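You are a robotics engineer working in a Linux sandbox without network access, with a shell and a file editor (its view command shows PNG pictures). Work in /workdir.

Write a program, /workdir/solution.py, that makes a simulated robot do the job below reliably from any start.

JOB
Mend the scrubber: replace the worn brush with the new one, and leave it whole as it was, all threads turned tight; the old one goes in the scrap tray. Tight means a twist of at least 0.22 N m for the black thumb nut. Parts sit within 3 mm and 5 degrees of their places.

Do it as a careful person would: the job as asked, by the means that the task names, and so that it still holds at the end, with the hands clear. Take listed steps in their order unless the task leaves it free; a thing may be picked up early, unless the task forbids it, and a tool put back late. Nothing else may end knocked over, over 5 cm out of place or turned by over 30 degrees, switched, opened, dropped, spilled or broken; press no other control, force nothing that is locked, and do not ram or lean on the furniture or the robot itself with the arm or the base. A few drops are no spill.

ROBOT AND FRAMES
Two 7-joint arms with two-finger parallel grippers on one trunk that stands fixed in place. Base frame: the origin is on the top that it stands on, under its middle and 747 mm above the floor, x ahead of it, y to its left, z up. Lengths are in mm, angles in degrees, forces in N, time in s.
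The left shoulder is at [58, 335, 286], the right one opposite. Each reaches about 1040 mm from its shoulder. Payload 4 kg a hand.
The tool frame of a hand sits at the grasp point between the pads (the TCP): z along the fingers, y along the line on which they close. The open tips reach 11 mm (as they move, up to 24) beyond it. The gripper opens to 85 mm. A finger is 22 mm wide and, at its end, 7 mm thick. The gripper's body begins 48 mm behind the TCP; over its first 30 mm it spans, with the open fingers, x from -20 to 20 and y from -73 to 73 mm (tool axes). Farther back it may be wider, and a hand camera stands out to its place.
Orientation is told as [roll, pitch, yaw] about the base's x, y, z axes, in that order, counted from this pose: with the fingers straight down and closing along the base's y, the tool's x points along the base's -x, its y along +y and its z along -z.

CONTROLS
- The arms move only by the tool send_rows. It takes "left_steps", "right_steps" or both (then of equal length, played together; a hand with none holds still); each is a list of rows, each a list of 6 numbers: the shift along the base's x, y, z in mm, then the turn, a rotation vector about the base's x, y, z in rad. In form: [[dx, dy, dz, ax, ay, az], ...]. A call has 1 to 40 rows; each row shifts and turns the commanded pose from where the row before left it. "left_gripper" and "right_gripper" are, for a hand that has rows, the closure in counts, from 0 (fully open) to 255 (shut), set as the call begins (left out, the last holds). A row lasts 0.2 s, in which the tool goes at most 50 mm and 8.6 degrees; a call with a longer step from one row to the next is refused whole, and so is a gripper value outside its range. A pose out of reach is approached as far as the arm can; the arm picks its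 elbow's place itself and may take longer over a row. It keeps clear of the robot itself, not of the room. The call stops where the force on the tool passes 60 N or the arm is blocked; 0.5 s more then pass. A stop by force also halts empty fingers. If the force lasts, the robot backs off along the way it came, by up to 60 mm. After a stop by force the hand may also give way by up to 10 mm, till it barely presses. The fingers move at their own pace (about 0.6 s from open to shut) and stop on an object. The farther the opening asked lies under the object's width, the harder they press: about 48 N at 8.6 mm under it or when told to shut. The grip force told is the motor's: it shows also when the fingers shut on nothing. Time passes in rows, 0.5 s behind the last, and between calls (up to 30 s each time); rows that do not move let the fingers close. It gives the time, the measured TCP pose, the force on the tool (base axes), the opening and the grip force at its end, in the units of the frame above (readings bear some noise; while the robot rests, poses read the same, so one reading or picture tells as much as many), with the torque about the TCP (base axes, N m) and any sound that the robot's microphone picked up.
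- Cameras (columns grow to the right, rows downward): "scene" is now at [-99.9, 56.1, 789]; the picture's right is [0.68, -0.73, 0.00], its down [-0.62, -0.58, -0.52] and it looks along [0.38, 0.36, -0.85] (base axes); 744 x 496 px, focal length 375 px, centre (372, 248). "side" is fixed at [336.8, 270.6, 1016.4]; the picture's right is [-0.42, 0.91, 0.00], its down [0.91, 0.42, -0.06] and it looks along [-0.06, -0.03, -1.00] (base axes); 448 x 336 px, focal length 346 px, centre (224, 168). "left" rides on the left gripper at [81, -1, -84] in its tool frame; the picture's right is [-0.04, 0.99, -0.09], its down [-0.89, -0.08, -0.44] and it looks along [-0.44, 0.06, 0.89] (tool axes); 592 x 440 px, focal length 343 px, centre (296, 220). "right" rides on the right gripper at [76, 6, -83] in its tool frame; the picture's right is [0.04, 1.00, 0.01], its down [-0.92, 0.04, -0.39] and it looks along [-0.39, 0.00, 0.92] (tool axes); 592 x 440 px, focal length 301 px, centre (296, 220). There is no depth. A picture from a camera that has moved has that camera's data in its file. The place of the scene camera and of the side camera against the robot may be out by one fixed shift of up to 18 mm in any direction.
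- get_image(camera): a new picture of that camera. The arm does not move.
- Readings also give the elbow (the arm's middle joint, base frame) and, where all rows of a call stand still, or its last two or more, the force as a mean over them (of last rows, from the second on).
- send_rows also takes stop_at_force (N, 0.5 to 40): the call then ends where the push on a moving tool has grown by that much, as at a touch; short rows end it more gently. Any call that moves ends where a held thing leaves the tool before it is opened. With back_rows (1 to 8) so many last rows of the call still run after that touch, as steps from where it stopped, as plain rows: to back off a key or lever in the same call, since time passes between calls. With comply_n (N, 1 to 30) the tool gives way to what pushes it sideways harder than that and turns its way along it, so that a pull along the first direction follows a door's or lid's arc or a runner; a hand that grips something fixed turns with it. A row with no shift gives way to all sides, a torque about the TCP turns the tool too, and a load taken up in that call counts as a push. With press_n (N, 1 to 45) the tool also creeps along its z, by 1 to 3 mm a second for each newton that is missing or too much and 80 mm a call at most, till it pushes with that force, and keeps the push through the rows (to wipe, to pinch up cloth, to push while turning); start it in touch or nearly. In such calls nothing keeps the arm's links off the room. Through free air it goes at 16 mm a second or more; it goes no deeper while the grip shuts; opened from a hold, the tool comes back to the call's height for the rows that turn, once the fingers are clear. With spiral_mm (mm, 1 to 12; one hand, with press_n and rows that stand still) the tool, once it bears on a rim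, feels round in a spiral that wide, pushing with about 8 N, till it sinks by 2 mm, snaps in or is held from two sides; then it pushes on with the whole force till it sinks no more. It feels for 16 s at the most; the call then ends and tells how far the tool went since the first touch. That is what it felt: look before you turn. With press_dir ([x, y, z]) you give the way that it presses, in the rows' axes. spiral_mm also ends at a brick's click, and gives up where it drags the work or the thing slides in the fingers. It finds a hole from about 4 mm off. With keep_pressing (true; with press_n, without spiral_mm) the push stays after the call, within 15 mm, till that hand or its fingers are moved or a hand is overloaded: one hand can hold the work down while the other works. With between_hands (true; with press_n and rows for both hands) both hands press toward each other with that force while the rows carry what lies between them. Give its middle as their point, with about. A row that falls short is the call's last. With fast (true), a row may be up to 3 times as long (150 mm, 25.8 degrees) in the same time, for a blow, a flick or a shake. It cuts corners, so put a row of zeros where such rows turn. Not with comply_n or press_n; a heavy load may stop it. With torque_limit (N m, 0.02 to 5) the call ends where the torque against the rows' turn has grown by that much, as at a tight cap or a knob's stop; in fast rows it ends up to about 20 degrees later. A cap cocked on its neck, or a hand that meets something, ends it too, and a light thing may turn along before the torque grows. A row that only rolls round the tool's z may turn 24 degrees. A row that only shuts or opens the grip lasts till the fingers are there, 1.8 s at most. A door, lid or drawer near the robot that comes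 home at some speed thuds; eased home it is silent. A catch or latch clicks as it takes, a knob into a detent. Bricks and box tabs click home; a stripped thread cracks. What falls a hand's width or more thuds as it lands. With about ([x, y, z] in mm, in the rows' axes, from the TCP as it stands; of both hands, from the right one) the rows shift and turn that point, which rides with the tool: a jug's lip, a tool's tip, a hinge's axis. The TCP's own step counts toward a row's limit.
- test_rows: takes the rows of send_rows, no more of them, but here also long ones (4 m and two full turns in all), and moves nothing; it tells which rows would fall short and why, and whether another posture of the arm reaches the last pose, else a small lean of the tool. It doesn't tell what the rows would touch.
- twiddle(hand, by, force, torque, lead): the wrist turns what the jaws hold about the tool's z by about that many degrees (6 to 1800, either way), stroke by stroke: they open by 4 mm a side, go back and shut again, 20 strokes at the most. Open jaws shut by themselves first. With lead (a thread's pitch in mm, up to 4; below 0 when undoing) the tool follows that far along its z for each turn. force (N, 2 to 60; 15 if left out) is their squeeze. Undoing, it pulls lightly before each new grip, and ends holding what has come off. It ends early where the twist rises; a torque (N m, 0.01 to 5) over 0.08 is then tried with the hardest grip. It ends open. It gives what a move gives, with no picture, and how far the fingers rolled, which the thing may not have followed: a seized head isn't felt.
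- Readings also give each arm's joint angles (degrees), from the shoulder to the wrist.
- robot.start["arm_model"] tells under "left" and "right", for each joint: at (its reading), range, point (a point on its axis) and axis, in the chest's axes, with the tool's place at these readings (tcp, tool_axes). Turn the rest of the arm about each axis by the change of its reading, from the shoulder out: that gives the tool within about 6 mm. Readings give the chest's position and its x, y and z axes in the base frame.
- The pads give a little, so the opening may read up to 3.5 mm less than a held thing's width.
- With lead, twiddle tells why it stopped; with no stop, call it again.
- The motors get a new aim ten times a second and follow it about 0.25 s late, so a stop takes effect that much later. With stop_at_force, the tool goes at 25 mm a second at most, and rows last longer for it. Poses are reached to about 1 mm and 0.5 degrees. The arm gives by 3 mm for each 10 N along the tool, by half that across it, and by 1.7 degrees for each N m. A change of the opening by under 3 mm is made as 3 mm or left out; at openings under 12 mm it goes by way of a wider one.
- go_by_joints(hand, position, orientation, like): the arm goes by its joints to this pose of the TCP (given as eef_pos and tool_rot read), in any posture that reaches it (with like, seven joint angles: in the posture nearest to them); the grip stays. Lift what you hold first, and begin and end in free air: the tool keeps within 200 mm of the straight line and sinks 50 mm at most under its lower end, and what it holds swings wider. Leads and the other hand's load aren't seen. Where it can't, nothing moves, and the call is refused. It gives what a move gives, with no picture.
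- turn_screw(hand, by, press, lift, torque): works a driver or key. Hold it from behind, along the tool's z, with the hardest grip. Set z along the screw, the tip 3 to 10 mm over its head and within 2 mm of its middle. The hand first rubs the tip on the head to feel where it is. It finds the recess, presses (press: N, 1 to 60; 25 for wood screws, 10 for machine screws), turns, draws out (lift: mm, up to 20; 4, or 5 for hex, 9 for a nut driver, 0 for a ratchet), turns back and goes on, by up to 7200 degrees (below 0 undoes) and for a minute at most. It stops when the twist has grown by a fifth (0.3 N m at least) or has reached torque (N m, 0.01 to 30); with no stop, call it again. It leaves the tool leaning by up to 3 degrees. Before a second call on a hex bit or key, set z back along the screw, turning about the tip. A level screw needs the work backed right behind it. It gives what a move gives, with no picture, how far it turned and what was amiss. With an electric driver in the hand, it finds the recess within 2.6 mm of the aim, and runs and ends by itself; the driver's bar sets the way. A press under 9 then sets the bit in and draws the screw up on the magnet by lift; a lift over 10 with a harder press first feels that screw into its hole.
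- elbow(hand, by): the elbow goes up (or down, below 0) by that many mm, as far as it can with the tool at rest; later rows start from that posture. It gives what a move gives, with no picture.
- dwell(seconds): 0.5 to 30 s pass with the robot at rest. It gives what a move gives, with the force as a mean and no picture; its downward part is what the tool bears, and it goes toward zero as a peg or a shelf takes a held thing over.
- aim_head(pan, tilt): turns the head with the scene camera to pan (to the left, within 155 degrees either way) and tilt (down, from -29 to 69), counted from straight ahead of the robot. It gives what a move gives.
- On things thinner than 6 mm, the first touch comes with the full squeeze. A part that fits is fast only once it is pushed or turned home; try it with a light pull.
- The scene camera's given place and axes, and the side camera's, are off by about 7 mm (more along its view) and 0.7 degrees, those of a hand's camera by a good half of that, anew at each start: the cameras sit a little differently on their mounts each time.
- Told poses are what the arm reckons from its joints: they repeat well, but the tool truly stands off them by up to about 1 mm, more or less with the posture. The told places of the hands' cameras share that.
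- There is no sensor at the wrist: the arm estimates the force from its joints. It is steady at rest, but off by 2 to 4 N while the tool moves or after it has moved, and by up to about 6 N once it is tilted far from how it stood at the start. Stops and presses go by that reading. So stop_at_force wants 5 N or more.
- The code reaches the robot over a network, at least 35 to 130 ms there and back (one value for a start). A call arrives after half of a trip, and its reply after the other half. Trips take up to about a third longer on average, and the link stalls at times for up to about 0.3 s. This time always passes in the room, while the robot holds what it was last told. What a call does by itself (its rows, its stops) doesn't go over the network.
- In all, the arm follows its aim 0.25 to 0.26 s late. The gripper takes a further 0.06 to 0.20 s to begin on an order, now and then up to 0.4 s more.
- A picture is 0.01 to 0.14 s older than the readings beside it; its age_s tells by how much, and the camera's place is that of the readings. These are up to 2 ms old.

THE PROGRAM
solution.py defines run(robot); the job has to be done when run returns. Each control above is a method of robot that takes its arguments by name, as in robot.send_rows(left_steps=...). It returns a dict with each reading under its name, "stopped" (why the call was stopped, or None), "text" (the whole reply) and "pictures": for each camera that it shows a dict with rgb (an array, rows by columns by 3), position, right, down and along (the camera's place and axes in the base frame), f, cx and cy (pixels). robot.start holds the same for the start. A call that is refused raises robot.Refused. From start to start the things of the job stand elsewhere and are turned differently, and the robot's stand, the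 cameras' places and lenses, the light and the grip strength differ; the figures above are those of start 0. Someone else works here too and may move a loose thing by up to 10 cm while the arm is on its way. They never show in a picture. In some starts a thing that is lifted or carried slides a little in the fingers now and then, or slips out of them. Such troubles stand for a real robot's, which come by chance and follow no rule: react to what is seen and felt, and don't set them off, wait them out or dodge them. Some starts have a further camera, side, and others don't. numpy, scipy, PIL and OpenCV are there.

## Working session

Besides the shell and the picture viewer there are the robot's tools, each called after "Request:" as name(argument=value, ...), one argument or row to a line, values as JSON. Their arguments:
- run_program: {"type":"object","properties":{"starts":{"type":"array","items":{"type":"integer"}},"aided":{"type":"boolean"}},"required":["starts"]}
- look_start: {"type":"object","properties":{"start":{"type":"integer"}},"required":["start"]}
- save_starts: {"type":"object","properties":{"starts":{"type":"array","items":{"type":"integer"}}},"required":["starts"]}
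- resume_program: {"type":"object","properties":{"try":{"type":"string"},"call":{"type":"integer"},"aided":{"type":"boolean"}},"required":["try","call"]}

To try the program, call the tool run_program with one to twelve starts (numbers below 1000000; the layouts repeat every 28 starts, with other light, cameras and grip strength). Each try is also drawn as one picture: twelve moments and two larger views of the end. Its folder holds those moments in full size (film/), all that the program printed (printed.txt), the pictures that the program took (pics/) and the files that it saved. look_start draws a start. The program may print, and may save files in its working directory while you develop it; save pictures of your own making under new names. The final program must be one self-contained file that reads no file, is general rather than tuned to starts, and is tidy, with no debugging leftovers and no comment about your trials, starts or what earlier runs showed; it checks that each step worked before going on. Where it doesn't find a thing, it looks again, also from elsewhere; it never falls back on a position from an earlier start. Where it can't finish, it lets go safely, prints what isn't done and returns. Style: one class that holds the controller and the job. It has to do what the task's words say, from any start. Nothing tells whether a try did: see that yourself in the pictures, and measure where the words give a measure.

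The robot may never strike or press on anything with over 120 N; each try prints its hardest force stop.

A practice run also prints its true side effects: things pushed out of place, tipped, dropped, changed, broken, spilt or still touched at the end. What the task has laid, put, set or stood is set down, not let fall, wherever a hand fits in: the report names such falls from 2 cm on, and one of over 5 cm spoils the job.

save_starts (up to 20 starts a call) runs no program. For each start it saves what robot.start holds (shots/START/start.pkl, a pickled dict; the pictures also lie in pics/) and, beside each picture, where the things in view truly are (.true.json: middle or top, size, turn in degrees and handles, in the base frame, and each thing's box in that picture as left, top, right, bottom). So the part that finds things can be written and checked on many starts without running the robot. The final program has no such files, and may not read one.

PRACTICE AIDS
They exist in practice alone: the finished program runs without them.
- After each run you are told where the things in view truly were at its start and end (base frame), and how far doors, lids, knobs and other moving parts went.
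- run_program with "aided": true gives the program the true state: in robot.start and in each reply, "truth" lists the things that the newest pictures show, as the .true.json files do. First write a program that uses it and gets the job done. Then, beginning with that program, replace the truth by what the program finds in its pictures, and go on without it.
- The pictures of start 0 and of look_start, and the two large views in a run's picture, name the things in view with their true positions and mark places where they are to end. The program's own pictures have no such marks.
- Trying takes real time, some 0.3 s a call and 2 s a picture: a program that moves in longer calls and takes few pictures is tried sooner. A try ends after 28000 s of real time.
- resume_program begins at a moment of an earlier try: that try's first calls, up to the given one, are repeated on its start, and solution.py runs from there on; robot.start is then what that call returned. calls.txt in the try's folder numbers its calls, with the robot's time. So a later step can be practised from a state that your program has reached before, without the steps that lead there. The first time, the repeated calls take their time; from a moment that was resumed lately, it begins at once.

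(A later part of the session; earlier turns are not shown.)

```bash
cd /workdir && sed -n 420,820p core.py
```

```text
    @staticmethod
    def triangulate(*sightings):
        rays = [unit(hole.at - hole.eye) for hole in sightings]
        across = [np.eye(3) - np.outer(ray, ray) for ray in rays]
        return np.linalg.solve(sum(across), sum(a @ hole.eye for a, hole in zip(across, sightings)))

    # ---------------------------------------------------------------- finding the scrubber

    def match_scrubber(self, shot, centre, reach):
        """The best match (score, pose, scale) of two bright bars, each with two dark nuts."""
        brightness = np.log(shot.rgb.min(2) + 15)
        x, y, _ = np.moveaxis(grid(np.arange(-81, 82, 3), np.arange(-21, 22, 3)), 2, 0)
        bar = np.clip((14.5 - abs(y)) / 3, 0, 1) * np.clip((np.hypot(abs(x) - STUD_SPAN / 2, y) - 13.5) / 3, 0, 1)
        bar = cv2.GaussianBlur(bar, (0, 0), 0.8)
        bar = (bar - bar.mean()) / bar.std() / bar.size
        cells, gap, best = int(reach / 3), int(BAR_SPAN / 6), (-np.inf, None, None)
        for scale, yaw in product((0.9, 0.95, 1.0, 1.05, 1.1), range(0, 180, 6)):
            plane = frame(centre, yaw) @ np.diag([3 * scale, 3 * scale, 1, 1]) @ frame([-cells, -cells, 0])
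            flat = cv2.warpPerspective(brightness, shot.lens @ (inv(shot.eye) @ plane)[:3, [0, 1, 3]],
                                       (2 * cells, 2 * cells), flags=cv2.INTER_LINEAR | cv2.WARP_INVERSE_MAP,
                                       borderMode=cv2.BORDER_REPLICATE)
            mean = cv2.blur(flat, bar.shape[::-1])
            fit = cv2.filter2D(flat, -1, bar) / np.sqrt(cv2.blur(flat**2, bar.shape[::-1]) - mean**2 + 0.03)
            fit = cv2.dilate(fit, np.ones((3, 3)))
            dark_middle = np.minimum(mean[:-2 * gap], mean[2 * gap:]) - cv2.blur(flat, (40, 30))[gap:-gap]
            score = np.minimum(fit[:-2 * gap], fit[2 * gap:]) + 0.3 * dark_middle.clip(-1, 0.8)
            _, top, _, (column, row) = cv2.minMaxLoc(score)
            if top > best[0]:
                best = top, frame(apply(plane, [column, row + gap, 0]), yaw), scale
        return best

    def overviews(self):
        """Batches of wide pictures: those at hand first, then new ones from other places."""
        yield [self.picture(data) for data in self.robot.start["pictures"].values()]
        pan = self.robot.start["head pan, tilt"][0]
        for hand in ("left", "right") if pan > 0 else ("right", "left"):
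            self.use(hand)
            high = self.within_reach(at_height(self.aim, 400))
            for heading in np.sign(self.attitude(high)[1]) * np.array([100, 10, -80]):
                self.use(hand)
                self.swing(frame(high[:3, 3], bearing(self.wrist(high)) + heading) @ FINGERS_DOWN)
                yield [self.photo()]
            self.stow(hand)
        for pan in (pan, -60, 0, 60):
            self.robot.aim_head(pan=pan, tilt=50)
            yield [self.picture(self.robot.get_image(camera="scene")["pictures"]["scene"])]

    def find_scrubber(self):
        """Find the scrubber and bring the nearer arm over it. Gives its nuts' rough places."""
        for shots in self.overviews():
            score, pose, _ = max((self.match_scrubber(shot, [400, 0, BAR_TOP], 900) for shot in shots),
                                 key=lambda match: match[0])
            if score < 0.72:
                continue
            worker, idler = ("left", "right") if pose[1, 3] > 0 else ("right", "left")
            self.stow(idler)
            self.use(worker)
            self.move(self.within_reach(at_height(self.aim, 380)))
            shot = self.look_at(pose[:3, 3], 350)
            score, pose, self.scale = self.match_scrubber(shot, pose[:3, 3], 330)
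            corners = grid([-STUD_SPAN / 2, STUD_SPAN / 2], [-BAR_SPAN / 2, BAR_SPAN / 2], NUT_TOP - BAR_TOP)
            nuts = apply(pose, corners.reshape(4, 3) * self.scale)
            if sum(self.hole_near(shot, frame(nut), 14) is not None for nut in nuts) >= 2:
                return nuts
        raise RuntimeError("the scrubber was not found")

    def calibrate(self, nuts):
        """From views all round, solve for the nuts' places and for how the camera sits on the hand."""
        shots, sightings = [], []
        middle, first, second = nuts.mean(0), nuts[:2].mean(0), nuts[2:].mean(0)
        for view in ((middle, 380, -40, -15), (middle, 255, -125), (first, 170, -85, -20), (second, 180, -85),
                     (middle, 255, 0, 0, 20), (middle, 255, 0, 0, -20), (middle, 380, 40, -15), (middle, 255, 125),
                     (first, 180, 85), (second, 170, 85, -20)):
            self.travel(self.within_reach(self.aimed(*view)))
            shots.append(self.photo())
            for index, nut in enumerate(nuts):
                hole = self.hole_near(shots[-1], frame(nut), 26)
                if hole:
                    sightings.append((shots[-1], index, self.project(shots[-1], hole.at)))
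        if min(sum(seen[1] == index for seen in sightings) for index in range(4)) < 4:
            raise RuntimeError("the nuts were not seen from enough sides")

        def errors(guess):
            mount, places = frame(guess[:3], *guess[3:6]), guess[6:].reshape(4, 3)
            return np.concatenate([self.project(Record(eye=shot.eye @ mount, lens=shot.lens), places[index]) - pixel
                                   for shot, index, pixel in sightings] + [guess[:3] / 8, guess[3:6]])

        fit = least_squares(errors, np.append(np.zeros(6), nuts), loss="soft_l1", f_scale=0.5)
        if np.percentile(abs(fit.fun), 85) > 2.0:
            raise RuntimeError("the views of the scrubber do not agree")
        correction = frame(fit.x[:3], *fit.x[3:6])
        self.mount_error = self.mount_error @ correction
        for shot in shots:
            shot.eye = shot.eye @ correction
        return fit.x[6:].reshape(4, 3), shots

    def goldness(self, shots, brush_pose):
        """How golden a brush's bristles are; worn ones are grey."""
        points = apply(brush_pose, grid(np.arange(-35, 36), np.arange(17, 25), -12) * self.scale)
        tones = np.concatenate([self.tones(shot, points)[self.visible(shot, points)] for shot in shots])
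        return np.percentile(tones[:, 0] - tones[:, 2], 75)

    def measure_scrubber(self):
        """Set up the scrubber's frame, its scale and its parts, and tell the worn side from the good one."""
        nuts, shots = self.calibrate(self.find_scrubber())
        across = nuts[2:].mean(0) - nuts[:2].mean(0)
        self.scale = norm(across) / BAR_SPAN
        self.bench = np.sort(nuts[:, 2])[1] - NUT_TOP * self.scale
        bases = [at_height(frame(nuts.mean(0), bearing(across) + turn), self.bench) for turn in (-90, 90)]
        gold = [self.goldness(shots, base @ frame(self.scale * np.array([0, -BAR_SPAN / 2, BRUSH_TOP])))
                for base in bases]
        if abs(gold[0] - gold[1]) < 0.15:
            raise RuntimeError("the worn brush cannot be told from the good one")
        self.base, nuts = (bases[0], nuts) if gold[0] < gold[1] else (bases[1], nuts[::-1])
        self.studs = apply(inv(self.base), nuts) * [1, 1, 0]
        self.nuts = [self.part("thumb nut", 30, 30, 18, frame(nut)) for nut in nuts]
        self.bar = self.part("clamp bar", 164, 26, 10, self.seat(BAR_TOP))
        self.worn = self.part("worn brush", 164, 40, 58, self.seat(BRUSH_TOP))
        self.new = self.part("new brush", 164, 52, 58, None)
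        self.parts = self.nuts + [self.bar, self.worn, self.new]
        shot = self.look_at(nuts[2:].mean(0), 170)
        holes = [self.hole_near(shot, nut.pose, 4) for nut in self.nuts[2:]]
        if not all(holes):
            raise RuntimeError("the scrubber did not stay where it was measured")
        self.landmarks = apply(inv(self.base), [hole.at for hole in holes])
        self.landmark_view = inv(self.base) @ self.aim

    def part(self, name, length, width, height, pose):
        is_nut = length == width
        back = -width / 2 if is_nut else -13
        corners = np.array([*product((-length / 2, length / 2), (back, back + width), (-height, 0))])
        holes = np.array([[0, 0, 0]] if is_nut else [[-STUD_SPAN / 2, 0, 0], [STUD_SPAN / 2, 0, 0]])
        return Record(name=name, width=width * self.scale, height=height * self.scale, corners=corners * self.scale,
                      holes=holes * self.scale, is_nut=is_nut, is_brush=height > width,
                      pose=pose, mounted=pose is not None, grasp=None)

    def seat(self, top, stud=None):
        """The pose of a part with its top at this height: on one stud, or on the worn side's two."""
        place = self.studs[:2].mean(0) if stud is None else self.studs[stud]
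        return self.base @ frame(place + top * self.scale * UP, bearing(self.studs[1] - self.studs[0]))

    def track_scrubber(self):
        """Follow any shift of the loose scrubber by the two nuts that stay on it."""
        for reach in (12, 130, 12, 130, 12):
            expected = apply(self.base, self.landmarks)
            view = self.base @ self.landmark_view
            if reach < 50 and np.isfinite(self.strain(view)):
                self.travel(view, None if self.held else OPEN)
                shot = self.photo()
            else:
                shot = self.look_at(expected.mean(0), 160 + reach)
            holes = self.find_holes(shot, frame(expected.mean(0)), STUD_SPAN * self.scale / 2 + reach)
            pairs = [np.array([a.at, b.at]) for a, b in product(holes, holes)
                     if abs(norm(a.at - b.at) - norm(expected[0] - expected[1])) < 1.2]
            if not pairs:
                continue
            seen = min(pairs, key=lambda pair: norm(pair - expected))
            turn = bearing(seen[1] - seen[0]) - bearing(expected[1] - expected[0])
            shift = frame(seen.mean(0), turn) @ frame(-expected.mean(0))
            self.base = shift @ self.base
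            for part in self.parts:
                if part.mounted:
                    part.pose = shift @ part.pose
            if reach < 50:
                return
        raise RuntimeError("the scrubber was not found again")

    # ---------------------------------------------------------------- the bench

    def map_bench(self):
        """Map from above where the bench is bare, where low things lie and where tall ones may stand."""
        shots = [self.look_at(apply(self.base, [0, y, 0]), 450) for y in (260, 0, -280)]
        ticks = np.arange(-MAP_HALF, MAP_HALF, MAP_STEP)
        points = apply(self.base, grid(ticks, ticks))
        beside = (abs(grid(ticks, ticks)[..., :2]) - PLATE_HALF * self.scale).max(2)
        shots += [self.look_at(apply(self.base, [x, -200, 0]), 450) for x in (-120, 120)]
        hues, seen = [], []
        for shot in shots:
            tones = cv2.GaussianBlur(self.tones(shot, points), (0, 0), 1)
            hues.append(tones[..., [0, 2]] - tones[..., [1]])
            outline = self.project(shot, apply(self.base, self.scrubber_corners())).astype(np.int32)
            view = Record(**{**vars(shot), "clear": cv2.fillConvexPoly(shot.clear.copy(), cv2.convexHull(outline), 0)})
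            seen.append(self.visible(view, points))
        hues, seen = np.array(hues), np.array(seen)
        around = hues[seen & (beside > 10) & (beside < 90)]
        top_hue = np.median(around[around.sum(1) <= np.median(around.sum(1))], 0)
        other = seen & (norm(hues - top_hue, axis=3) > 0.16)
        red = hues[..., 0] - top_hue[0] > 0.5
        tall = ((other & ~red).sum(0) > seen.sum(0) / 2) | (~seen.any(0) & (beside > 60))
        tall = cv2.morphologyEx(tall.astype(np.uint8), cv2.MORPH_OPEN, np.ones((9, 9)))
        used = cv2.morphologyEx((other.any(0) | ~seen.any(0)).astype(np.uint8), cv2.MORPH_OPEN, np.ones((2, 2)))
        heights = cv2.dilate(np.maximum(tall * TALL_THING, used * LOW_THING), np.ones((3, 3)))
        self.relief = Record(heights=heights, points=points, corner=self.base @ frame([-MAP_HALF, -MAP_HALF, 0]))
        return shots

    def scrubber_corners(self):
        return np.array([*product(*zip(-PLATE_HALF, PLATE_HALF), (0, NUT_TOP))]) * self.scale

    def height_at(self, points, but=None):
        """The height over the bench of whatever stands under each point."""
        heights = np.zeros(points.shape[:-1])
        if self.relief:
            cells = np.round(apply(inv(self.relief.corner), points) / MAP_STEP).astype(int)
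            cells = cells.clip(0, len(self.relief.heights) - 1)
            heights = self.relief.heights[cells[..., 1], cells[..., 0]]
            things = [part for part in self.parts if part.pose is not None and not part.mounted]
            for thing in things + [self.tray, Record(pose=self.base, corners=self.scrubber_corners())]:
                if thing is not None and thing is not but and thing is not self.held:
                    local = apply(inv(thing.pose), points)[..., :2]
                    over = ((local > thing.corners[0, :2] - 8) & (local < thing.corners[-1, :2] + 8)).all(-1)
                    heights = np.maximum(heights, over * (thing.pose[2, 3] + thing.corners[-1, 2] - self.bench))
        return heights

    def clash(self, pose, opening, but=None):
        """How deep, summed over its outline, the hand would dip into things at this pose."""
        points = apply(pose, self.hand_outline(opening))
        return np.maximum(self.height_at(points, but) + self.bench - points[:, 2], 0).sum()

    def tall_between(self, start, goal):
        lane = grid(np.arange(40, norm((goal - start)[:2]) - 40, 15), [-70, -35, 0, 35, 70])
        return (self.height_at(apply(frame(start, bearing(goal - start)), lane)) >= TALL_THING).any()

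    def parking_places(self, part):
        """Poses for a part on bare bench, the roomy and near ones first."""
        points = self.relief.points
        heights = self.height_at(points, part)
        room, headroom = (cv2.distanceTransform((heights < limit).astype(np.uint8), cv2.DIST_L2, 5) * MAP_STEP
                          for limit in (1, TALL_THING))
        source = self.seat(0)[:3, 3]
        cost = norm(points - source, axis=2) - 2 * np.minimum(room, 60) - np.minimum(headroom, 130)
        cost[(room < part.width / 2 + 15) | (headroom < 60)] = np.inf
        cost, points = cost[::3, ::3].ravel(), points[::3, ::3].reshape(-1, 3)
        footprint = grid(*np.linspace(part.corners[0, :2] - 12, part.corners[-1, :2] + 12, 12).T)
        for index in np.argsort(cost)[:np.isfinite(cost).sum()]:
            if not self.tall_between(source, points[index]):
                for yaw in range(0, 360, 20):
                    pose = frame(points[index] + part.height * UP, yaw)
                    if not self.height_at(apply(pose, footprint), part).any():
                        yield pose

    def see_tray(self, shot):
        """Look for the scrap tray, a red rectangle. Tells whether the picture shows it whole."""
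        ticks = np.arange(-600, 600, 2.0)
        plane = shifted(self.base, TRAY_RIM * UP)
        points = apply(plane, grid(ticks, ticks))
        tones, seen = cv2.GaussianBlur(self.tones(shot, points), (0, 0), 1), self.visible(shot, points)
        for level in (0.5, 0.65, 0.8, 0.95, 0.35):
            red = ((tones[..., 0] - tones[..., 1] > level) & seen).astype(np.uint8)
            red = cv2.morphologyEx(red, cv2.MORPH_OPEN, np.ones((3, 3)))
            for outline in cv2.findContours(red, cv2.RETR_EXTERNAL, cv2.CHAIN_APPROX_SIMPLE)[0]:
                outline = ticks[outline].astype(np.float32)
                centre, sides, yaw = cv2.minAreaRect(outline)
                length, width = max(sides), min(sides)
                if 205 < length < 285 and 125 < width < 180 and cv2.contourArea(outline) > 0.75 * length * width:
                    corners = np.array([*product((-length / 2, length / 2), (-width / 2, width / 2), (-TRAY_RIM, 0))])
                    self.tray = Record(pose=plane @ frame([*centre, 0], yaw + 90 * (sides[1] > sides[0])),
                                       corners=corners)
                    return True
        return False

    def search_points(self, guess, spacing):
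        """Places to look at for a thing: where it should be, round there, then round the scrubber."""
        rings = [apply(frame(middle, yaw), [radius, 0, 0]) for middle, radius in
                 ((guess, spacing), ([*self.base[:2, 3], guess[2]], 300)) for yaw in range(0, 360, 60)]
        return [guess] + [point for point in rings if 150 < norm((point - self.shoulder)[:2]) < 950
                          and self.height_at(point) < TALL_THING]

    def find_tray(self):
        guess = self.tray.pose[:3, 3] if self.tray else apply(self.base, [0, -280, TRAY_RIM])
        if not any(self.see_tray(self.look_at(point, 400)) for point in self.search_points(guess, 120)):
            raise RuntimeError("the scrap tray was not found")

    def in_tray(self, part, pose, margin):
        return (abs(apply(inv(self.tray.pose) @ pose, part.corners)[:, :2]) < self.tray.corners[-1, :2] - margin).all()

    def tray_places(self, part):
        """Poses for a part on the tray's floor, from the middle outward."""
        offsets = sorted(product((0, -15, 15), (0, -15, 15, -30, 30), (0, -12, 12)), key=norm)
        for (x, y, yaw), flip in product(offsets, (0, 180)):
            pose = self.tray.pose @ frame([x, y, TRAY_FLOOR - TRAY_RIM + part.height], yaw + flip)
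            pose = pose @ frame(-part.corners.mean(0) * [1, 1, 0])
            if self.in_tray(part, pose, 14):
                yield pose

    # ---------------------------------------------------------------- finding parts

    def sightings(self, part, shot, centre, reach):
        """Groups of holes in a picture that could be this part's, the nearest to centre first."""
        taken = [hole for other in self.parts if other is not part and other.pose is not None
                 and (other.is_nut or not other.mounted) for hole in apply(other.pose, other.holes)]
        holes = [hole for hole in self.find_holes(shot, frame(centre), reach + part.holes[-1, 0])
                 if all(self.off_ray(hole, point) > 5 for point in taken)]
        pairs = [(a, b) for a, b in combinations(holes, 2)
                 if 0.8 < norm(a.at - b.at) / STUD_SPAN / self.scale < 1.3 and self.one_face(shot, a.at, b.at)]
        paired = [id(hole) for pair in pairs for hole in pair]
        groups = [(hole,) for hole in holes if id(hole) not in paired] if part.is_nut else pairs
        return sorted(groups, key=lambda group: norm(np.mean([hole.at for hole in group], 0) - centre))

    def one_face(self, shot, start, end):
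        """Whether one unbroken face runs from one hole to the other."""
        strip = grid(np.arange(9, norm(end - start) - 9), np.arange(-4, 5))
        tones = self.tones(shot, apply(frame(start, bearing(end - start)), strip)).mean(0)
        return norm(tones[3:] - tones[:-3], axis=1).max() < 0.35

    def pose_from(self, part, points, shot):
        """A part's pose from its holes; the streaky side of a brush is that of its bristles."""
        along = points[-1] - points[0]
        pose = frame(np.mean(points, 0), bearing(along), -np.degrees(np.arcsin(unit(along)[2])))
        if not part.is_brush:
            return pose
        zone = grid(np.arange(-55, 55, 0.7), np.arange(17, 25), -8) * self.scale
        return max((pose, pose @ frame(yaw=180)),
                   key=lambda way: np.median(abs(np.diff(self.tones(shot, apply(way, zone)).mean((0, 2))))))

    def see_part(self, part, reach):
        """Correct a part's pose from where the hand is. Tells whether the part was there."""
        shot = self.photo()
        if abs(part.pose[2, 0]) > 0.03 or part.is_nut:
            holes = [self.hole_near(shot, part.pose @ frame(hole), reach) for hole in part.holes]
            points = np.array([hole.at for hole in holes]) if all(holes) else None
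        else:
            points = None
            for a, b in self.sightings(part, shot, part.pose[:3, 3], reach)[:1]:
                points = a.eye + (np.array([a.at, b.at]) - a.eye) * STUD_SPAN * self.scale / norm(a.at - b.at)
                points = points[np.argsort(points @ part.pose[:3, 0])]
        if points is None or norm(points - apply(part.pose, part.holes), axis=1).max() > reach:
            return False
        turn = 0 if part.is_nut else bearing(points[1] - points[0]) - bearing(part.pose[:3, 0])
        part.pose = frame(points.mean(0), turn) @ shifted(part.pose, -part.pose[:3, 3])
        return True

    def find_part(self, part, guess):
        """Search for a part from guess outward, and fix its holes in space from two places."""
        for point in self.search_points(guess, 130):
            for group in self.sightings(part, self.look_at(point, 280), point, 180)[:3]:
                middle = np.mean([hole.at for hole in group], 0)
                near = self.look_at(middle, 200, aside=-0.2)
                far = self.look_at(middle, 200, aside=0.2)
                others = self.find_holes(far, frame(middle), 50 + part.holes[-1, 0])
                for holes in self.sightings(part, near, middle, 35):
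                    points = [self.second_sight(hole, others) for hole in holes]
                    if all(point is not None for point in points) and \
                            abs(norm(points[-1] - points[0]) - 2 * part.holes[-1, 0]) < 3:
                        part.pose = self.pose_from(part, points, near)
                        if abs(part.pose[2, 0]) < 0.03:
                            part.pose = frame(part.pose[:3, 3], bearing(part.pose[:3, 0]))
                        return
        raise RuntimeError(f"the {part.name} was not found")

    def second_sight(self, hole, others):
        """A hole's place in space, if one of the holes of another picture is the same."""
        for other in others:
            point = self.triangulate(hole, other)
            size = hole.size * norm(point - hole.eye) / norm(hole.at - hole.eye)
            if self.off_ray(hole, point) < 0.8 and 0.8 < size < 1.2 and 0 < point[2] - self.bench < 140:
                return point
        return None

    # ---------------------------------------------------------------- handling

    def grasp(self, part, yaw=0.0, pitch=0.0, roll=0.0):
        """The tool's pose in a part's frame, with the finger tips short of the part's underside."""
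        depth = 23 + abs(roll) / 8 if part.is_brush else 11
        depth = min(depth, part.height - 3 - 11 * abs(np.sin(np.radians(pitch))))
        tips = frame([0, part.corners[:, 1].mean(), -depth], yaw, pitch, roll)
        return tips @ FINGERS_DOWN @ frame(-self.tip_reach(part.width) * UP)

    @staticmethod
    def loose_opening(part):
        return min(part.width + (22 if part.is_brush else 14), OPEN)

    def effort(self, part, pose):
        return self.strain(pose) + self.clash(pose, self.loose_opening(part), part) / 100

    def best_place(self, part, places, *grasps):
        """The easiest among the first places at which the hand, in each grasp, is clear and within reach."""
        def usable(place):
            return all(np.isfinite(self.strain(place @ grasp))
                       and self.clash(place @ grasp, self.loose_opening(part), part) < 60 * part.is_brush + 1
                       for grasp in grasps)

        return min(islice(filter(usable, places), 12), default=None,
                   key=lambda place: round(2 * sum(self.strain(place @ grasp) for grasp in grasps)))

    def grasps(self, part, rolls=(0,)):
        """The grasps in which the arm can take a part where it is, easiest first."""
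        pitches = (0, 8, -8, 16, -16, 24, -24) + ((-32, -40, -48) if part.is_brush else ())
        options = []
        for yaw, pitch, roll in product(range(0, 360, 20 if part.is_nut else 180), pitches, rolls):
            grasp = self.grasp(part, yaw, pitch, roll)
            cost = self.effort(part, part.pose @ grasp) + abs(pitch) / 8 + abs(roll) / 2
            if np.isfinite(cost):
                options.append(Record(cost=cost, pose=grasp, level=self.grasp(part, yaw, pitch), pitch=pitch))
        return sorted(options, key=lambda option: option.cost)

    def pick(self, part, choose):
        """Take a part in the grasp that choose gives, looking first whether it still lies there."""
        for _ in range(3):
            grasp = choose()
            if grasp is None:
                raise RuntimeError(f"the {part.name} cannot be reached")
```

```bash
cd /workdir && sed -n 820,1250p core.py
```

```text
                raise RuntimeError(f"the {part.name} cannot be reached")
            self.travel(self.within_reach(part.pose @ grasp.pose @ frame(-70 * UP)), OPEN)
            if part.mounted or self.see_part(part, 8):
                break
            self.find_part(part, part.pose[:3, 3])
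        else:
            raise RuntimeError(f"the {part.name} was not where it was seen")
        goal = part.pose @ grasp.pose
        gap = 32 if part.is_brush else 18
        self.move(goal @ frame(-gap * UP), opening=self.loose_opening(part))
        self.settle(goal @ frame(-gap * UP))
        if self.feel((goal - self.aim)[:3, 3], pace=3) and norm((goal - self.tool)[:3, 3]) > 2.5:
            raise RuntimeError(f"the fingers met something at the {part.name}")
        self.grip(SHUT)
        rolled = not np.allclose(grasp.pose, grasp.level)
        if not -5 < self.opening - part.width < (20 if rolled else 4):
            raise RuntimeError(f"the fingers did not close on the {part.name}")
        slide = apply(inv(part.pose), self.tool[:3, 3]) - grasp.pose[:3, 3]
        self.held, part.grasp = part, shifted(grasp.level, slide * [1, 0, 1])
        if part.mounted:
            self.draw_off(part)
        else:
            if not rolled:
                self.see_held(3)
            self.move(self.within_reach(shifted(self.aim, 20 * UP)))

    def held_pose(self):
        return self.tool @ inv(self.held.grasp)

    def check_grip(self):
        part = self.held
        if part and (self.opening < part.width - 8 or "left the" in (self.readings["stopped"] or "")):
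            part.pose, self.held = at_height(self.held_pose(), self.bench + part.height), None
            raise RuntimeError(f"the {part.name} slipped out of the fingers")

    def see_held(self, tolerance):
        """Correct the grasp by where the held part's holes show."""
        part, shot, pose = self.held, self.photo(), self.held_pose()
        seen = [(hole, self.hole_near(shot, pose @ frame(hole), 12)) for hole in part.holes]
        model = np.array([hole for hole, found in seen if found])
        found = np.array([apply(inv(pose), found.at) for _, found in seen if found])
        if len(found):
            nearest = norm(apply(pose, found) - shot.eye[:3, 3], axis=1).argmin()
            misses = norm(found - model, axis=1)
            if misses[nearest] < tolerance and misses.max() < tolerance + 2:
                turn = bearing(found[-1] - found[0])
                part.grasp = inv(frame(found[nearest], turn) @ frame(-model[nearest])) @ part.grasp
                return
        raise RuntimeError(f"the {part.name} does not sit in the fingers as it should")

    def draw_off(self, part):
        """Lift the held part straight off the studs."""
        rise = self.seat(STUD_TOP)[2, 3] + part.height + 8 - self.held_pose()[2, 3]
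        if self.feel(rise * UP, pace=4, force=12):
            raise RuntimeError(f"the {part.name} sticks on the studs")
        part.mounted = False

    def release(self):
        part = self.held
        part.pose, self.held = self.held_pose(), None
        part.pose = frame(part.pose[:3, 3], bearing(part.pose[:3, 0]))
        self.grip(self.loose_opening(part))
        self.move(self.within_reach(self.aim @ frame(-35 * UP)))

    def set_down(self, places, *next_grasps):
        """Set the held part down at one of the places, and see that it stands there."""
        part = self.held
        place = self.best_place(part, places, part.grasp, *next_grasps)
        if place is None:
            raise RuntimeError(f"there is no room to set the {part.name} down")
        self.travel(shifted(place @ part.grasp, 16 * UP))
        if not self.feel(-30 * UP):
            raise RuntimeError(f"nothing bears the {part.name}")
        self.release()
        self.move(self.within_reach(self.aim @ frame(-35 * UP)), opening=OPEN)
        part.pose = at_height(part.pose, place[2, 3])
        if not self.see_part(part, 15):
            self.find_part(part, place[:3, 3])

    def offer(self, seat):
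        """Line the held part up over its seat, and lower it till it bears. Gives the height it still lacks."""
        part = self.held
        above = at_height(seat, self.seat(STUD_TOP)[2, 3] + part.height + 6)
        self.move(above @ part.grasp)
        self.see_held(1.2)
        self.settle(above @ part.grasp)
        self.feel(-(self.lack(seat) + 7) * UP, pace=1.5)
        if self.lack(seat) > 1.5:
            self.feel(-(self.lack(seat) + 7) * UP, pace=1, force=12)
        return self.lack(seat)

    def lack(self, seat):
        return self.held_pose()[2, 3] - seat[2, 3]

    def grope(self, seat):
        """Feel round with a part that bears on the studs' tips, till it sinks."""
        self.send([self.aim] * 3, press_n=8, spiral_mm=3, press_dir=[0, 0, -1])
        self.aim = self.tool
        self.feel(-(self.lack(seat) + 9) * UP, force=10)

    def slip_on(self, seat):
        """Lower the held brush or bar over the studs till it lies at its seat."""
        part = self.held
        self.travel(at_height(seat, self.seat(STUD_TOP)[2, 3] + part.height + 32) @ part.grasp)
        if self.offer(seat) > self.seat(STUD_TOP)[2, 3] + part.height - seat[2, 3] - 4:
            self.grope(seat)
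        if abs(self.lack(seat)) > 3:
            raise RuntimeError(f"the {part.name} did not go onto the studs")
        part.mounted = True

    # ---------------------------------------------------------------- threads

    def plan_strokes(self, stud):
        """The lean of the tool and the range of headings in which a nut is best turned."""
        nut, place = self.nuts[stud], self.seat(NUT_TOP, stud)[:3, 3]
        headings = bearing(place - self.shoulder) + np.arange(-130, 131, 10)
        options = []
        for pitch in (0, 8, -8, 16, -16, 24, -24):
            grasp = self.grasp(nut, 0, pitch)
            costs = [self.effort(nut, frame(place, yaw) @ grasp) + self.strain(frame(place + 15 * UP, yaw) @ grasp)
                     for yaw in headings]
            for first, last in combinations(range(len(headings)), 2):
                if 6 <= last - first <= 20:
                    cost = max(costs[first:last + 1]) + abs(pitch) / 8 + 60 / (last - first)
                    options.append(Record(cost=cost, grasp=grasp, pitch=pitch,
                                          ends=(headings[first], headings[last])))
        best = min(options, key=lambda option: option.cost)
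        if not np.isfinite(best.cost):
            raise RuntimeError("a thumb nut is out of reach")
        return best

    def straddle(self, stud):
        """Put the open fingers round a nut on its stud, midway in their stroke."""
        nut = self.nuts[stud]
        for _ in range(3):
            strokes = self.plan_strokes(stud)
            heading = np.mean(strokes.ends)
            self.travel(self.within_reach(frame(nut.pose[:3, 3] + 50 * UP, heading) @ strokes.grasp), 60)
            if self.see_part(nut, 8):
                goal = frame(nut.pose[:3, 3], heading) @ strokes.grasp
                self.move(shifted(goal, 18 * UP), opening=self.loose_opening(nut))
                if self.feel((goal - self.aim)[:3, 3], pace=3):
                    raise RuntimeError("the fingers met something at a thumb nut")
                return strokes
            self.track_scrubber()
        raise RuntimeError("a thumb nut is not on its stud")

    def sweep(self, nut, strokes, start, end, rise=0.0, press=0.0, pace=12.0, **options):
        """Turn the hand about a nut's axis, aiming lower by press."""
        count = int(np.ceil(abs(end - start) / (min(pace, 8) if strokes.pitch else pace))) + 1
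        self.send([frame(nut.pose[:3, 3] + (share * rise - press) * UP, start + share * (end - start)) @ strokes.grasp
                   for share in np.linspace(0, 1, count)], **options)

    def stroke(self, nut, strokes, start, end, **options):
        """Turn a gripped nut, and learn its true axis from how the hand is led. Gives the angle turned."""
        before = self.tool @ inv(strokes.grasp)
        self.sweep(nut, strokes, start, end, LEAD * (end - start) / 360, **options)
        after, middle = self.tool @ inv(strokes.grasp), (start + end) / 2
        turned = middle + wrap(bearing(after[:3, 0]) - middle) - start
        if abs(turned) > 80:
            turn = frame(yaw=turned)[:2, :2]
            axis = np.linalg.solve(np.eye(2) - turn, after[:2, 3] - turn @ before[:2, 3])
            nut.pose = shifted(nut.pose, np.append((axis - nut.pose[:2, 3]).clip(-3, 3) * 0.7, 0))
        nut.pose = shifted(nut.pose, LEAD * turned / 360 * UP)
        return abs(turned)

    def take_nut(self, nut, strokes, heading):
        """Let go of a nut, turn back to a heading and grip it anew."""
        middle = np.mean(strokes.ends)
        now = middle + wrap(bearing(self.tool[:3, 0]) - middle)
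        if self.opening < nut.width + 5:
            self.grip(self.loose_opening(nut))
        self.sweep(nut, strokes, now, heading)
        self.trim_aim()
        self.grip(SHUT)
        if abs(self.opening - nut.width) > 5:
            raise RuntimeError("the fingers did not close on the thumb nut")

    def unscrew(self, stud):
        """Turn a nut loose, stroke by stroke, till a light pull lifts it off its stud."""
        nut, strokes = self.nuts[stud], self.straddle(stud)
        start, end = strokes.ends
        free_height = self.seat(STUD_TOP - STUD_TIP)[2, 3] + nut.height
        for _ in range(int(12 * 360 / (end - start))):
            self.take_nut(nut, strokes, start)
            self.stroke(nut, strokes, start, end)
            nut.pose = at_height(nut.pose, min(nut.pose[2, 3], free_height))
            if nut.pose[2, 3] > free_height - 3 and self.comes_off():
                self.held, nut.grasp = nut, strokes.grasp
                return self.draw_off(nut)
        raise RuntimeError("a thumb nut does not come off")

    def comes_off(self):
        """Pull lightly at what the fingers hold, and tell whether it follows."""
        start = at_height(self.aim, self.tool[2, 3])
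        for pull in (2.5, 5.0):
            self.send([shifted(start, pull * UP)] * 3)
            if self.tool[2, 3] < start[2, 3] + pull - 1.7:
                self.send([start])
                return False
        return True

    def start_thread(self, stud, strokes):
        """Set the held nut on its stud, give it a first turn, and pull to see that the thread has caught."""
        nut, (end, start) = self.held, strokes.ends
        seat = frame(self.seat(STUD_TOP - STUD_TIP, stud)[:3, 3] + nut.height * UP, start)
        self.travel(frame(seat[:3, 3] + 35 * UP, (start + end) / 2) @ nut.grasp)
        for groping in (False, True):
            if abs(self.offer(seat)) > 7:
                break
            if groping:
                self.grope(seat)
            nut.pose, strokes.grasp = frame(self.held_pose()[:3, 3], start), nut.grasp
            self.stroke(nut, strokes, start, end, press=1.5, torque_limit=TWIST)
            if not self.comes_off():
                nut.mounted, self.held = True, None
                return
        raise RuntimeError("a thumb nut did not catch its thread")

    def tighten(self, stud, strokes):
        """Turn a nut down till it resists with the full twist, and does so again in two fresh grips."""
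        nut, (end, start) = self.nuts[stud], strokes.ends
        home, proofs = self.seat(NUT_TOP, stud)[2, 3], 0
        remaining = 360 * (nut.pose[2, 3] - home) / LEAD
        while proofs < 3:
            if remaining < -2000:
                raise RuntimeError("a thumb nut does not get tight")
            self.take_nut(nut, strokes, start)
            twist = TWIST if remaining > -900 else SLIPPERY_TWIST
            turned = self.stroke(nut, strokes, start, start - 40 if proofs else end, press=0.5,
                                 pace=4 if proofs else 9, torque_limit=twist)
            nut.pose = at_height(nut.pose, max(nut.pose[2, 3], home))
            remaining -= max(turned, 20)
            proofs = proofs + 1 if self.readings["stopped"] else 0
        self.grip(self.loose_opening(nut))
        self.move(self.within_reach(shifted(self.aim, 35 * UP)))

    # ---------------------------------------------------------------- the job

    def survey(self):
        self.relief = None
        self.measure_scrubber()
        if not any(self.see_tray(shot) for shot in self.map_bench()[2:]):
            self.find_tray()
        away = unit((self.base - self.tray.pose)[:3, 3] * [1, 1, 0])
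        guess = self.base[:3, 3] + 300 * away + (BOARD_TOP + self.new.height) * UP
        self.find_part(self.new, guess)
        board = norm((self.relief.points - self.new.pose[:3, 3])[..., :2], axis=2) < 185
        self.relief.heights[board] = np.minimum(self.relief.heights[board], BOARD_TOP)

    def grasp_toward(self, part, places):
        """The easiest grasp of a part in which it can also be set down at one of the places."""
        return next((grasp for grasp in self.grasps(part)
                     if self.best_place(part, places(part), grasp.pose) is not None), None)

    def remove_nut(self, stud):
        nut = self.nuts[stud]
        if nut.mounted:
            self.unscrew(stud)
        else:
            self.pick(nut, lambda: self.grasp_toward(nut, self.parking_places))
        axis = nut.pose[:3, 3]
        self.set_down(self.parking_places(nut))
        self.track_scrubber()
        felt = apply(inv(self.base), axis) * [1, 1, 0]
        if norm(felt - self.studs[stud]) < 2.5:
            self.studs[stud] = felt

    def remove_bar(self):
        self.track_scrubber()
        self.pick(self.bar, lambda: self.grasp_toward(self.bar, self.parking_places))
        self.set_down(self.parking_places(self.bar))

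    def scrap_worn_brush(self):
        self.track_scrubber()
        self.pick(self.worn, lambda: self.grasp_toward(self.worn, self.tray_places))
        any(self.see_tray(self.look_at(self.tray.pose[:3, 3], 350, aside)) for aside in (0.55, -0.55))
        self.set_down(self.tray_places(self.worn))
        self.find_tray()
        if not self.in_tray(self.worn, self.worn.pose, 0):
            raise RuntimeError("the worn brush is not in the tray")

    def grasp_for_seat(self, part, seats):
        """The grasp in which taking a part and putting it in one of the seats is easiest."""
        options = [(grasp.cost + self.effort(part, seat @ grasp.pose), grasp)
                   for grasp in self.grasps(part) for seat in seats]
        cost, grasp = min(options, key=lambda option: option[0], default=(np.inf, None))
        return grasp if np.isfinite(cost) else None

    def bring_near(self, part, seat):
        """Fetch a part that lies awkwardly to a place from which it can be put in its seat."""
        fitting = self.grasps(Record(**{**vars(part), "pose": seat}))[:1]
        if not fitting:
            raise RuntimeError(f"the seat of the {part.name} is out of reach")
        self.pick(part, lambda: next((
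            grasp for grasp in self.grasps(part, range(-40, 41, 4) if part.is_brush else (0,))[:12]
            if self.best_place(part, self.parking_places(part), grasp.level, fitting[0].pose) is not None), None))
        self.set_down(self.parking_places(part), fitting[0].pose)

    def fit(self, part, top):
        """Put the new brush or the bar on the two studs."""
        def seats():
            return [self.seat(top) @ frame(yaw=yaw) for yaw in ((0,) if part.is_brush else (0, 180))]

        if self.grasp_for_seat(part, seats()) is None:
            self.bring_near(part, self.seat(top))
        self.track_scrubber()
        self.pick(part, lambda: self.grasp_for_seat(part, seats()))
        self.slip_on(min(seats(), key=lambda seat: self.effort(part, seat @ part.grasp)))
        self.release()

    def fit_nut(self, stud):
        nut = self.nuts[stud]
        if nut.mounted:
            self.remove_nut(stud)
        self.track_scrubber()
        strokes = self.plan_strokes(stud)
        self.pick(nut, lambda: next((grasp for grasp in self.grasps(nut) if grasp.pitch == strokes.pitch), None))
        nut.grasp = frame(yaw=-bearing(nut.grasp[:3, 0])) @ nut.grasp
        self.start_thread(stud, strokes)
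        self.tighten(stud, strokes)
        self.find_part(nut, nut.pose[:3, 3])
        if abs(nut.pose[2, 3] - self.seat(NUT_TOP, stud)[2, 3]) > 3.5:
            raise RuntimeError("a thumb nut jams above the bar")

    def check_nut(self, stud):
        self.tighten(stud, self.straddle(stud))

    def let_go(self):
        """After a mishap: set down what is held, and bring the hand clear."""
        self.aim = self.tool
        if self.held and not self.held.mounted:
            self.set_down(self.parking_places(self.held))
        else:
            self.held = None
            self.grip(min(self.opening + 14, OPEN))
            self.move(self.within_reach(shifted(self.aim, 50 * UP)))

    def attempt(self, step, *arguments):
        """Do one step, starting it afresh after a mishap. Tells whether it got done."""
        for _ in range(5):
            try:
                step(*arguments)
                return True
            except (RuntimeError, self.robot.Refused) as mishap:
                print(f"Mishap: {mishap}.")
            for _ in range(2):
                try:
                    self.let_go()
                    break
                except (RuntimeError, self.robot.Refused) as mishap:
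                    print(f"Mishap while letting go: {mishap}.")
        return False

    def mend(self):
        steps = [("find the scrubber, the tray and the new brush", self.survey),
                 ("take off the first nut", self.remove_nut, 0),
                 ("take off the second nut", self.remove_nut, 1),
                 ("take off the clamp bar", self.remove_bar),
                 ("put the worn brush in the tray", self.scrap_worn_brush),
                 ("fit the new brush", lambda: self.fit(self.new, BRUSH_TOP)),
                 ("fit the clamp bar", lambda: self.fit(self.bar, BAR_TOP)),
                 ("fit and tighten the first nut", self.fit_nut, 0),
                 ("fit and tighten the second nut", self.fit_nut, 1),
                 ("check that the third nut is tight", self.check_nut, 2),
                 ("check that the fourth nut is tight", self.check_nut, 3)]
        self.use("right")
        while steps and self.attempt(*steps[0][1:]):
            print(f"Done: {steps.pop(0)[0]}.")
        print("Not done: " + "; ".join(step[0] for step in steps) + "." if steps else "The scrubber is mended.")


def run(robot):
    ScrubberMender(robot).mend()
```

```bash
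cd /workdir; cat tools/dev.py; cat tools/build.sh; cat tools/lg.sh; ls; ls runs 2>/dev/null | tail -30
```

```text
# ======== development wrapper (not part of the final program)
import pickle as _pk, sys as _sys, time as _time, traceback as _tb, zlib as _zl
np.set_printoptions(precision=2, suppress=True, linewidth=200)
def _fmt(v):
    if isinstance(v, np.ndarray) and v.shape == (4, 4):
        return '<%.1f %.1f %.1f y%.1f t%.1f>' % (*v[:3, 3], bearing(v[:3, 0]), np.degrees(np.arccos(min(1, abs(v[2, 2])))))
    if isinstance(v, Record):
        if hasattr(v, 'name'): return v.name + (_fmt(v.pose) if v.pose is not None else '')
        if hasattr(v, 'rgb'): return 'shot'
        return '{' + ' '.join('%s=%s' % (k, _fmt(x)) for k, x in vars(v).items() if k not in ('level', 'corners')) + '}'
    if isinstance(v, np.ndarray) and v.size > 4: return '..'
    if isinstance(v, (list, tuple)): return '[' + ','.join(_fmt(x) for x in v[:4]) + ']'
    if isinstance(v, float): return '%.2f' % v
    if callable(v) or hasattr(v, '__next__'): return '.'
    return str(v).replace('\n', '')[:160]
class _Spy:
    def __init__(s, robot, log):
        s.r, s.log, s.n = robot, log, 0
        s.start, s.Refused = robot.start, robot.Refused
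        s.f = open('replies.pkl', 'wb') if not hasattr(robot, 'offline') else None
        s.dump('start', {}, robot.start)
    def dump(s, name, kw, r):
        if s.f:
            if isinstance(r, dict):
                r = dict(r); r['pictures'] = {c: {**p, 'rgb': None} for c, p in (r.get('pictures') or {}).items()}
            _pk.dump((name, kw, r), s.f); s.f.flush()
    def __getattr__(s, name):
        def call(**kw):
            try: r = getattr(s.r, name)(**kw)
            except s.Refused as e:
                s.dump(name, kw, str(e)); s.log.write('      REFUSED %s %s\n' % (name, e)); raise
            s.n += 1; s.dump(name, kw, r)
            h = s.m.hand
            if name == 'dwell' and 'sound' not in r['text']: s.log.write('      #%d dwell %s %s\n' % (s.n, r[h + '_eef_pos'], r[h + '_tool_rot']))
            elif h + '_eef_pos' in r:
                extra = [l[:170] for l in r['text'].split('\n') if not l.startswith(('left_', 'right_', 'time_s', 'chest', 'head')) and 'joints allow' not in l and 'so far' not in l]
                extra = [l.split(': the force on the tool changed')[0] for l in extra]
                o = {k: (len(v) if k.endswith('steps') else v) for k, v in kw.items()}
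                s.log.write('      #%d t%.0f %s %s %s F%s T%s w%s ff%s q%s %s\n' % (s.n, r['time_s'], list(o.values()) if name == 'send_rows' else name, r[h + '_eef_pos'], r[h + '_tool_rot'], r[h + '_contact_force'], r[h + '_ft_torque'][2], r[h + '_gripper_width'], round(r[h + '_finger_force']), [round(q) for q in r[h + '_joint angles']], extra or ''))
            else: s.log.write('      #%d %s\n' % (s.n, name))
            return r
        return call
_TRACE = '''find_scrubber match_scrubber calibrate goldness track_scrubber see_tray find_part see_part pick see_held set_down slip_on offer grope start_thread plan_strokes
 unscrew comes_off tighten bring_near best_place let_go measure_scrubber release stand_up'''.split()
def run(robot):
    log = open('log.txt', 'w', buffering=1)
    spy = _Spy(robot, log); m = spy.m = ScrubberMender(spy); robot_ref.append(m)
    def wrapm(name):
        f = getattr(m, name)
        def g(*a, **k):
            before = _fmt(list(a)); gb = m.held.grasp.copy() if m.held and name == 'see_held' else None
            t = _time.process_time(); r = f(*a, **k); x = ''
            if name in ('track_scrubber', 'measure_scrubber'): x = 'base' + _fmt(m.base) + ' s%.4f' % m.scale
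            if name == 'unscrew': x = _fmt(m.nuts[a[0]]) + ' seat' + _fmt(m.seat(0, a[0]))
            if name == 'calibrate': r0 = r; r = None
            if name == 'calibrate': x = 'mount' + _fmt(m.mount_error)
            if name == 'see_tray' and r: x = _fmt(m.tray.pose) + str(2 * m.tray.corners[-1])
            if name == 'see_held': x = 'moved' + _fmt(gb @ inv(m.held.grasp))
            if name in ('find_part', 'see_part', 'pick'): x = _fmt(a[0]) + (' grasp' + _fmt(a[0].grasp) if name == 'pick' else '')
            log.write('  @%d %s%s -> %s %s\n' % (spy.n, name, before, '' if r is None else _fmt(r), x))
            return r0 if name == 'calibrate' else r
        setattr(m, name, g)
    attempt = m.attempt
    def snap(step, *a):
        with open('state%03d.pkl' % spy.n, 'wb') as f:
            st = {k: v for k, v in vars(m).items() if k not in ('robot', 'readings') and not callable(v)}
            if m.relief: st['relief'] = Record(**{**vars(m.relief), 'points': m.relief.points.astype(np.float32), 'heights': m.relief.heights.astype(np.float32)})
            f.write(_zl.compress(_pk.dumps(st)))
        return attempt(step, *a)
    m.attempt = snap
    for n in _TRACE:
        if hasattr(m, n): wrapm(n)
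    class Tee:
        def write(s, t):
            log.write(('@%d ' % spy.n if t.strip() else '') + t)
            if t.strip() and not t.startswith('Done'): out.write(t + '\n')
        def flush(s): pass
    out = _sys.stdout; _sys.stdout = Tee()
    try: m.mend()
    except Exception: log.write(_tb.format_exc()); out.write(_tb.format_exc()[-600:])
    finally: _sys.stdout = out
robot_ref = []
cd /workdir; cat core.py tools/dev.py > solution.py; python3 -c "import solution"
# usage: lg.sh RUN from to [all]  -> traced lines (and calls) between two call numbers
awk -v a=$2 -v b=$3 -v all=$4 '{ if (match($0,/[@#][0-9]+/)) n=substr($0,RSTART+1,RLENGTH-1)+0; if (n>=a && n<=b && $0 !~ /dwell|get_image|match_scrubber|set_down|release\[/ && (all!="" || $0 !~ /^      #/)) print }' /workdir/runs/$1*/log.txt | sed -e 's/^ *//' -e 's/, /,/g' -e 's/ t0.0>/>/g' -e 's/; the commanded pose is now the measured one//' -e 's/thumb //g' -e 's/..hardest press.*so far: [0-9]*.//' -e 's/stopped in row/row/' -e 's/ (right hand)//' -e 's/ (left hand)//' -e 's/the torque grew by the amount asked/TQ/' | cut -c1-${W:-170}
core.py
pics
runs
shots
solution.py
start0
tmp
tools
003_start1
004_start1
005_start1
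006_start1
007_start1
008_start1
009_start1
010_start28
010_start31
010_start33
010_start36
011_start42
011_start56
011_start61
012_start56
```

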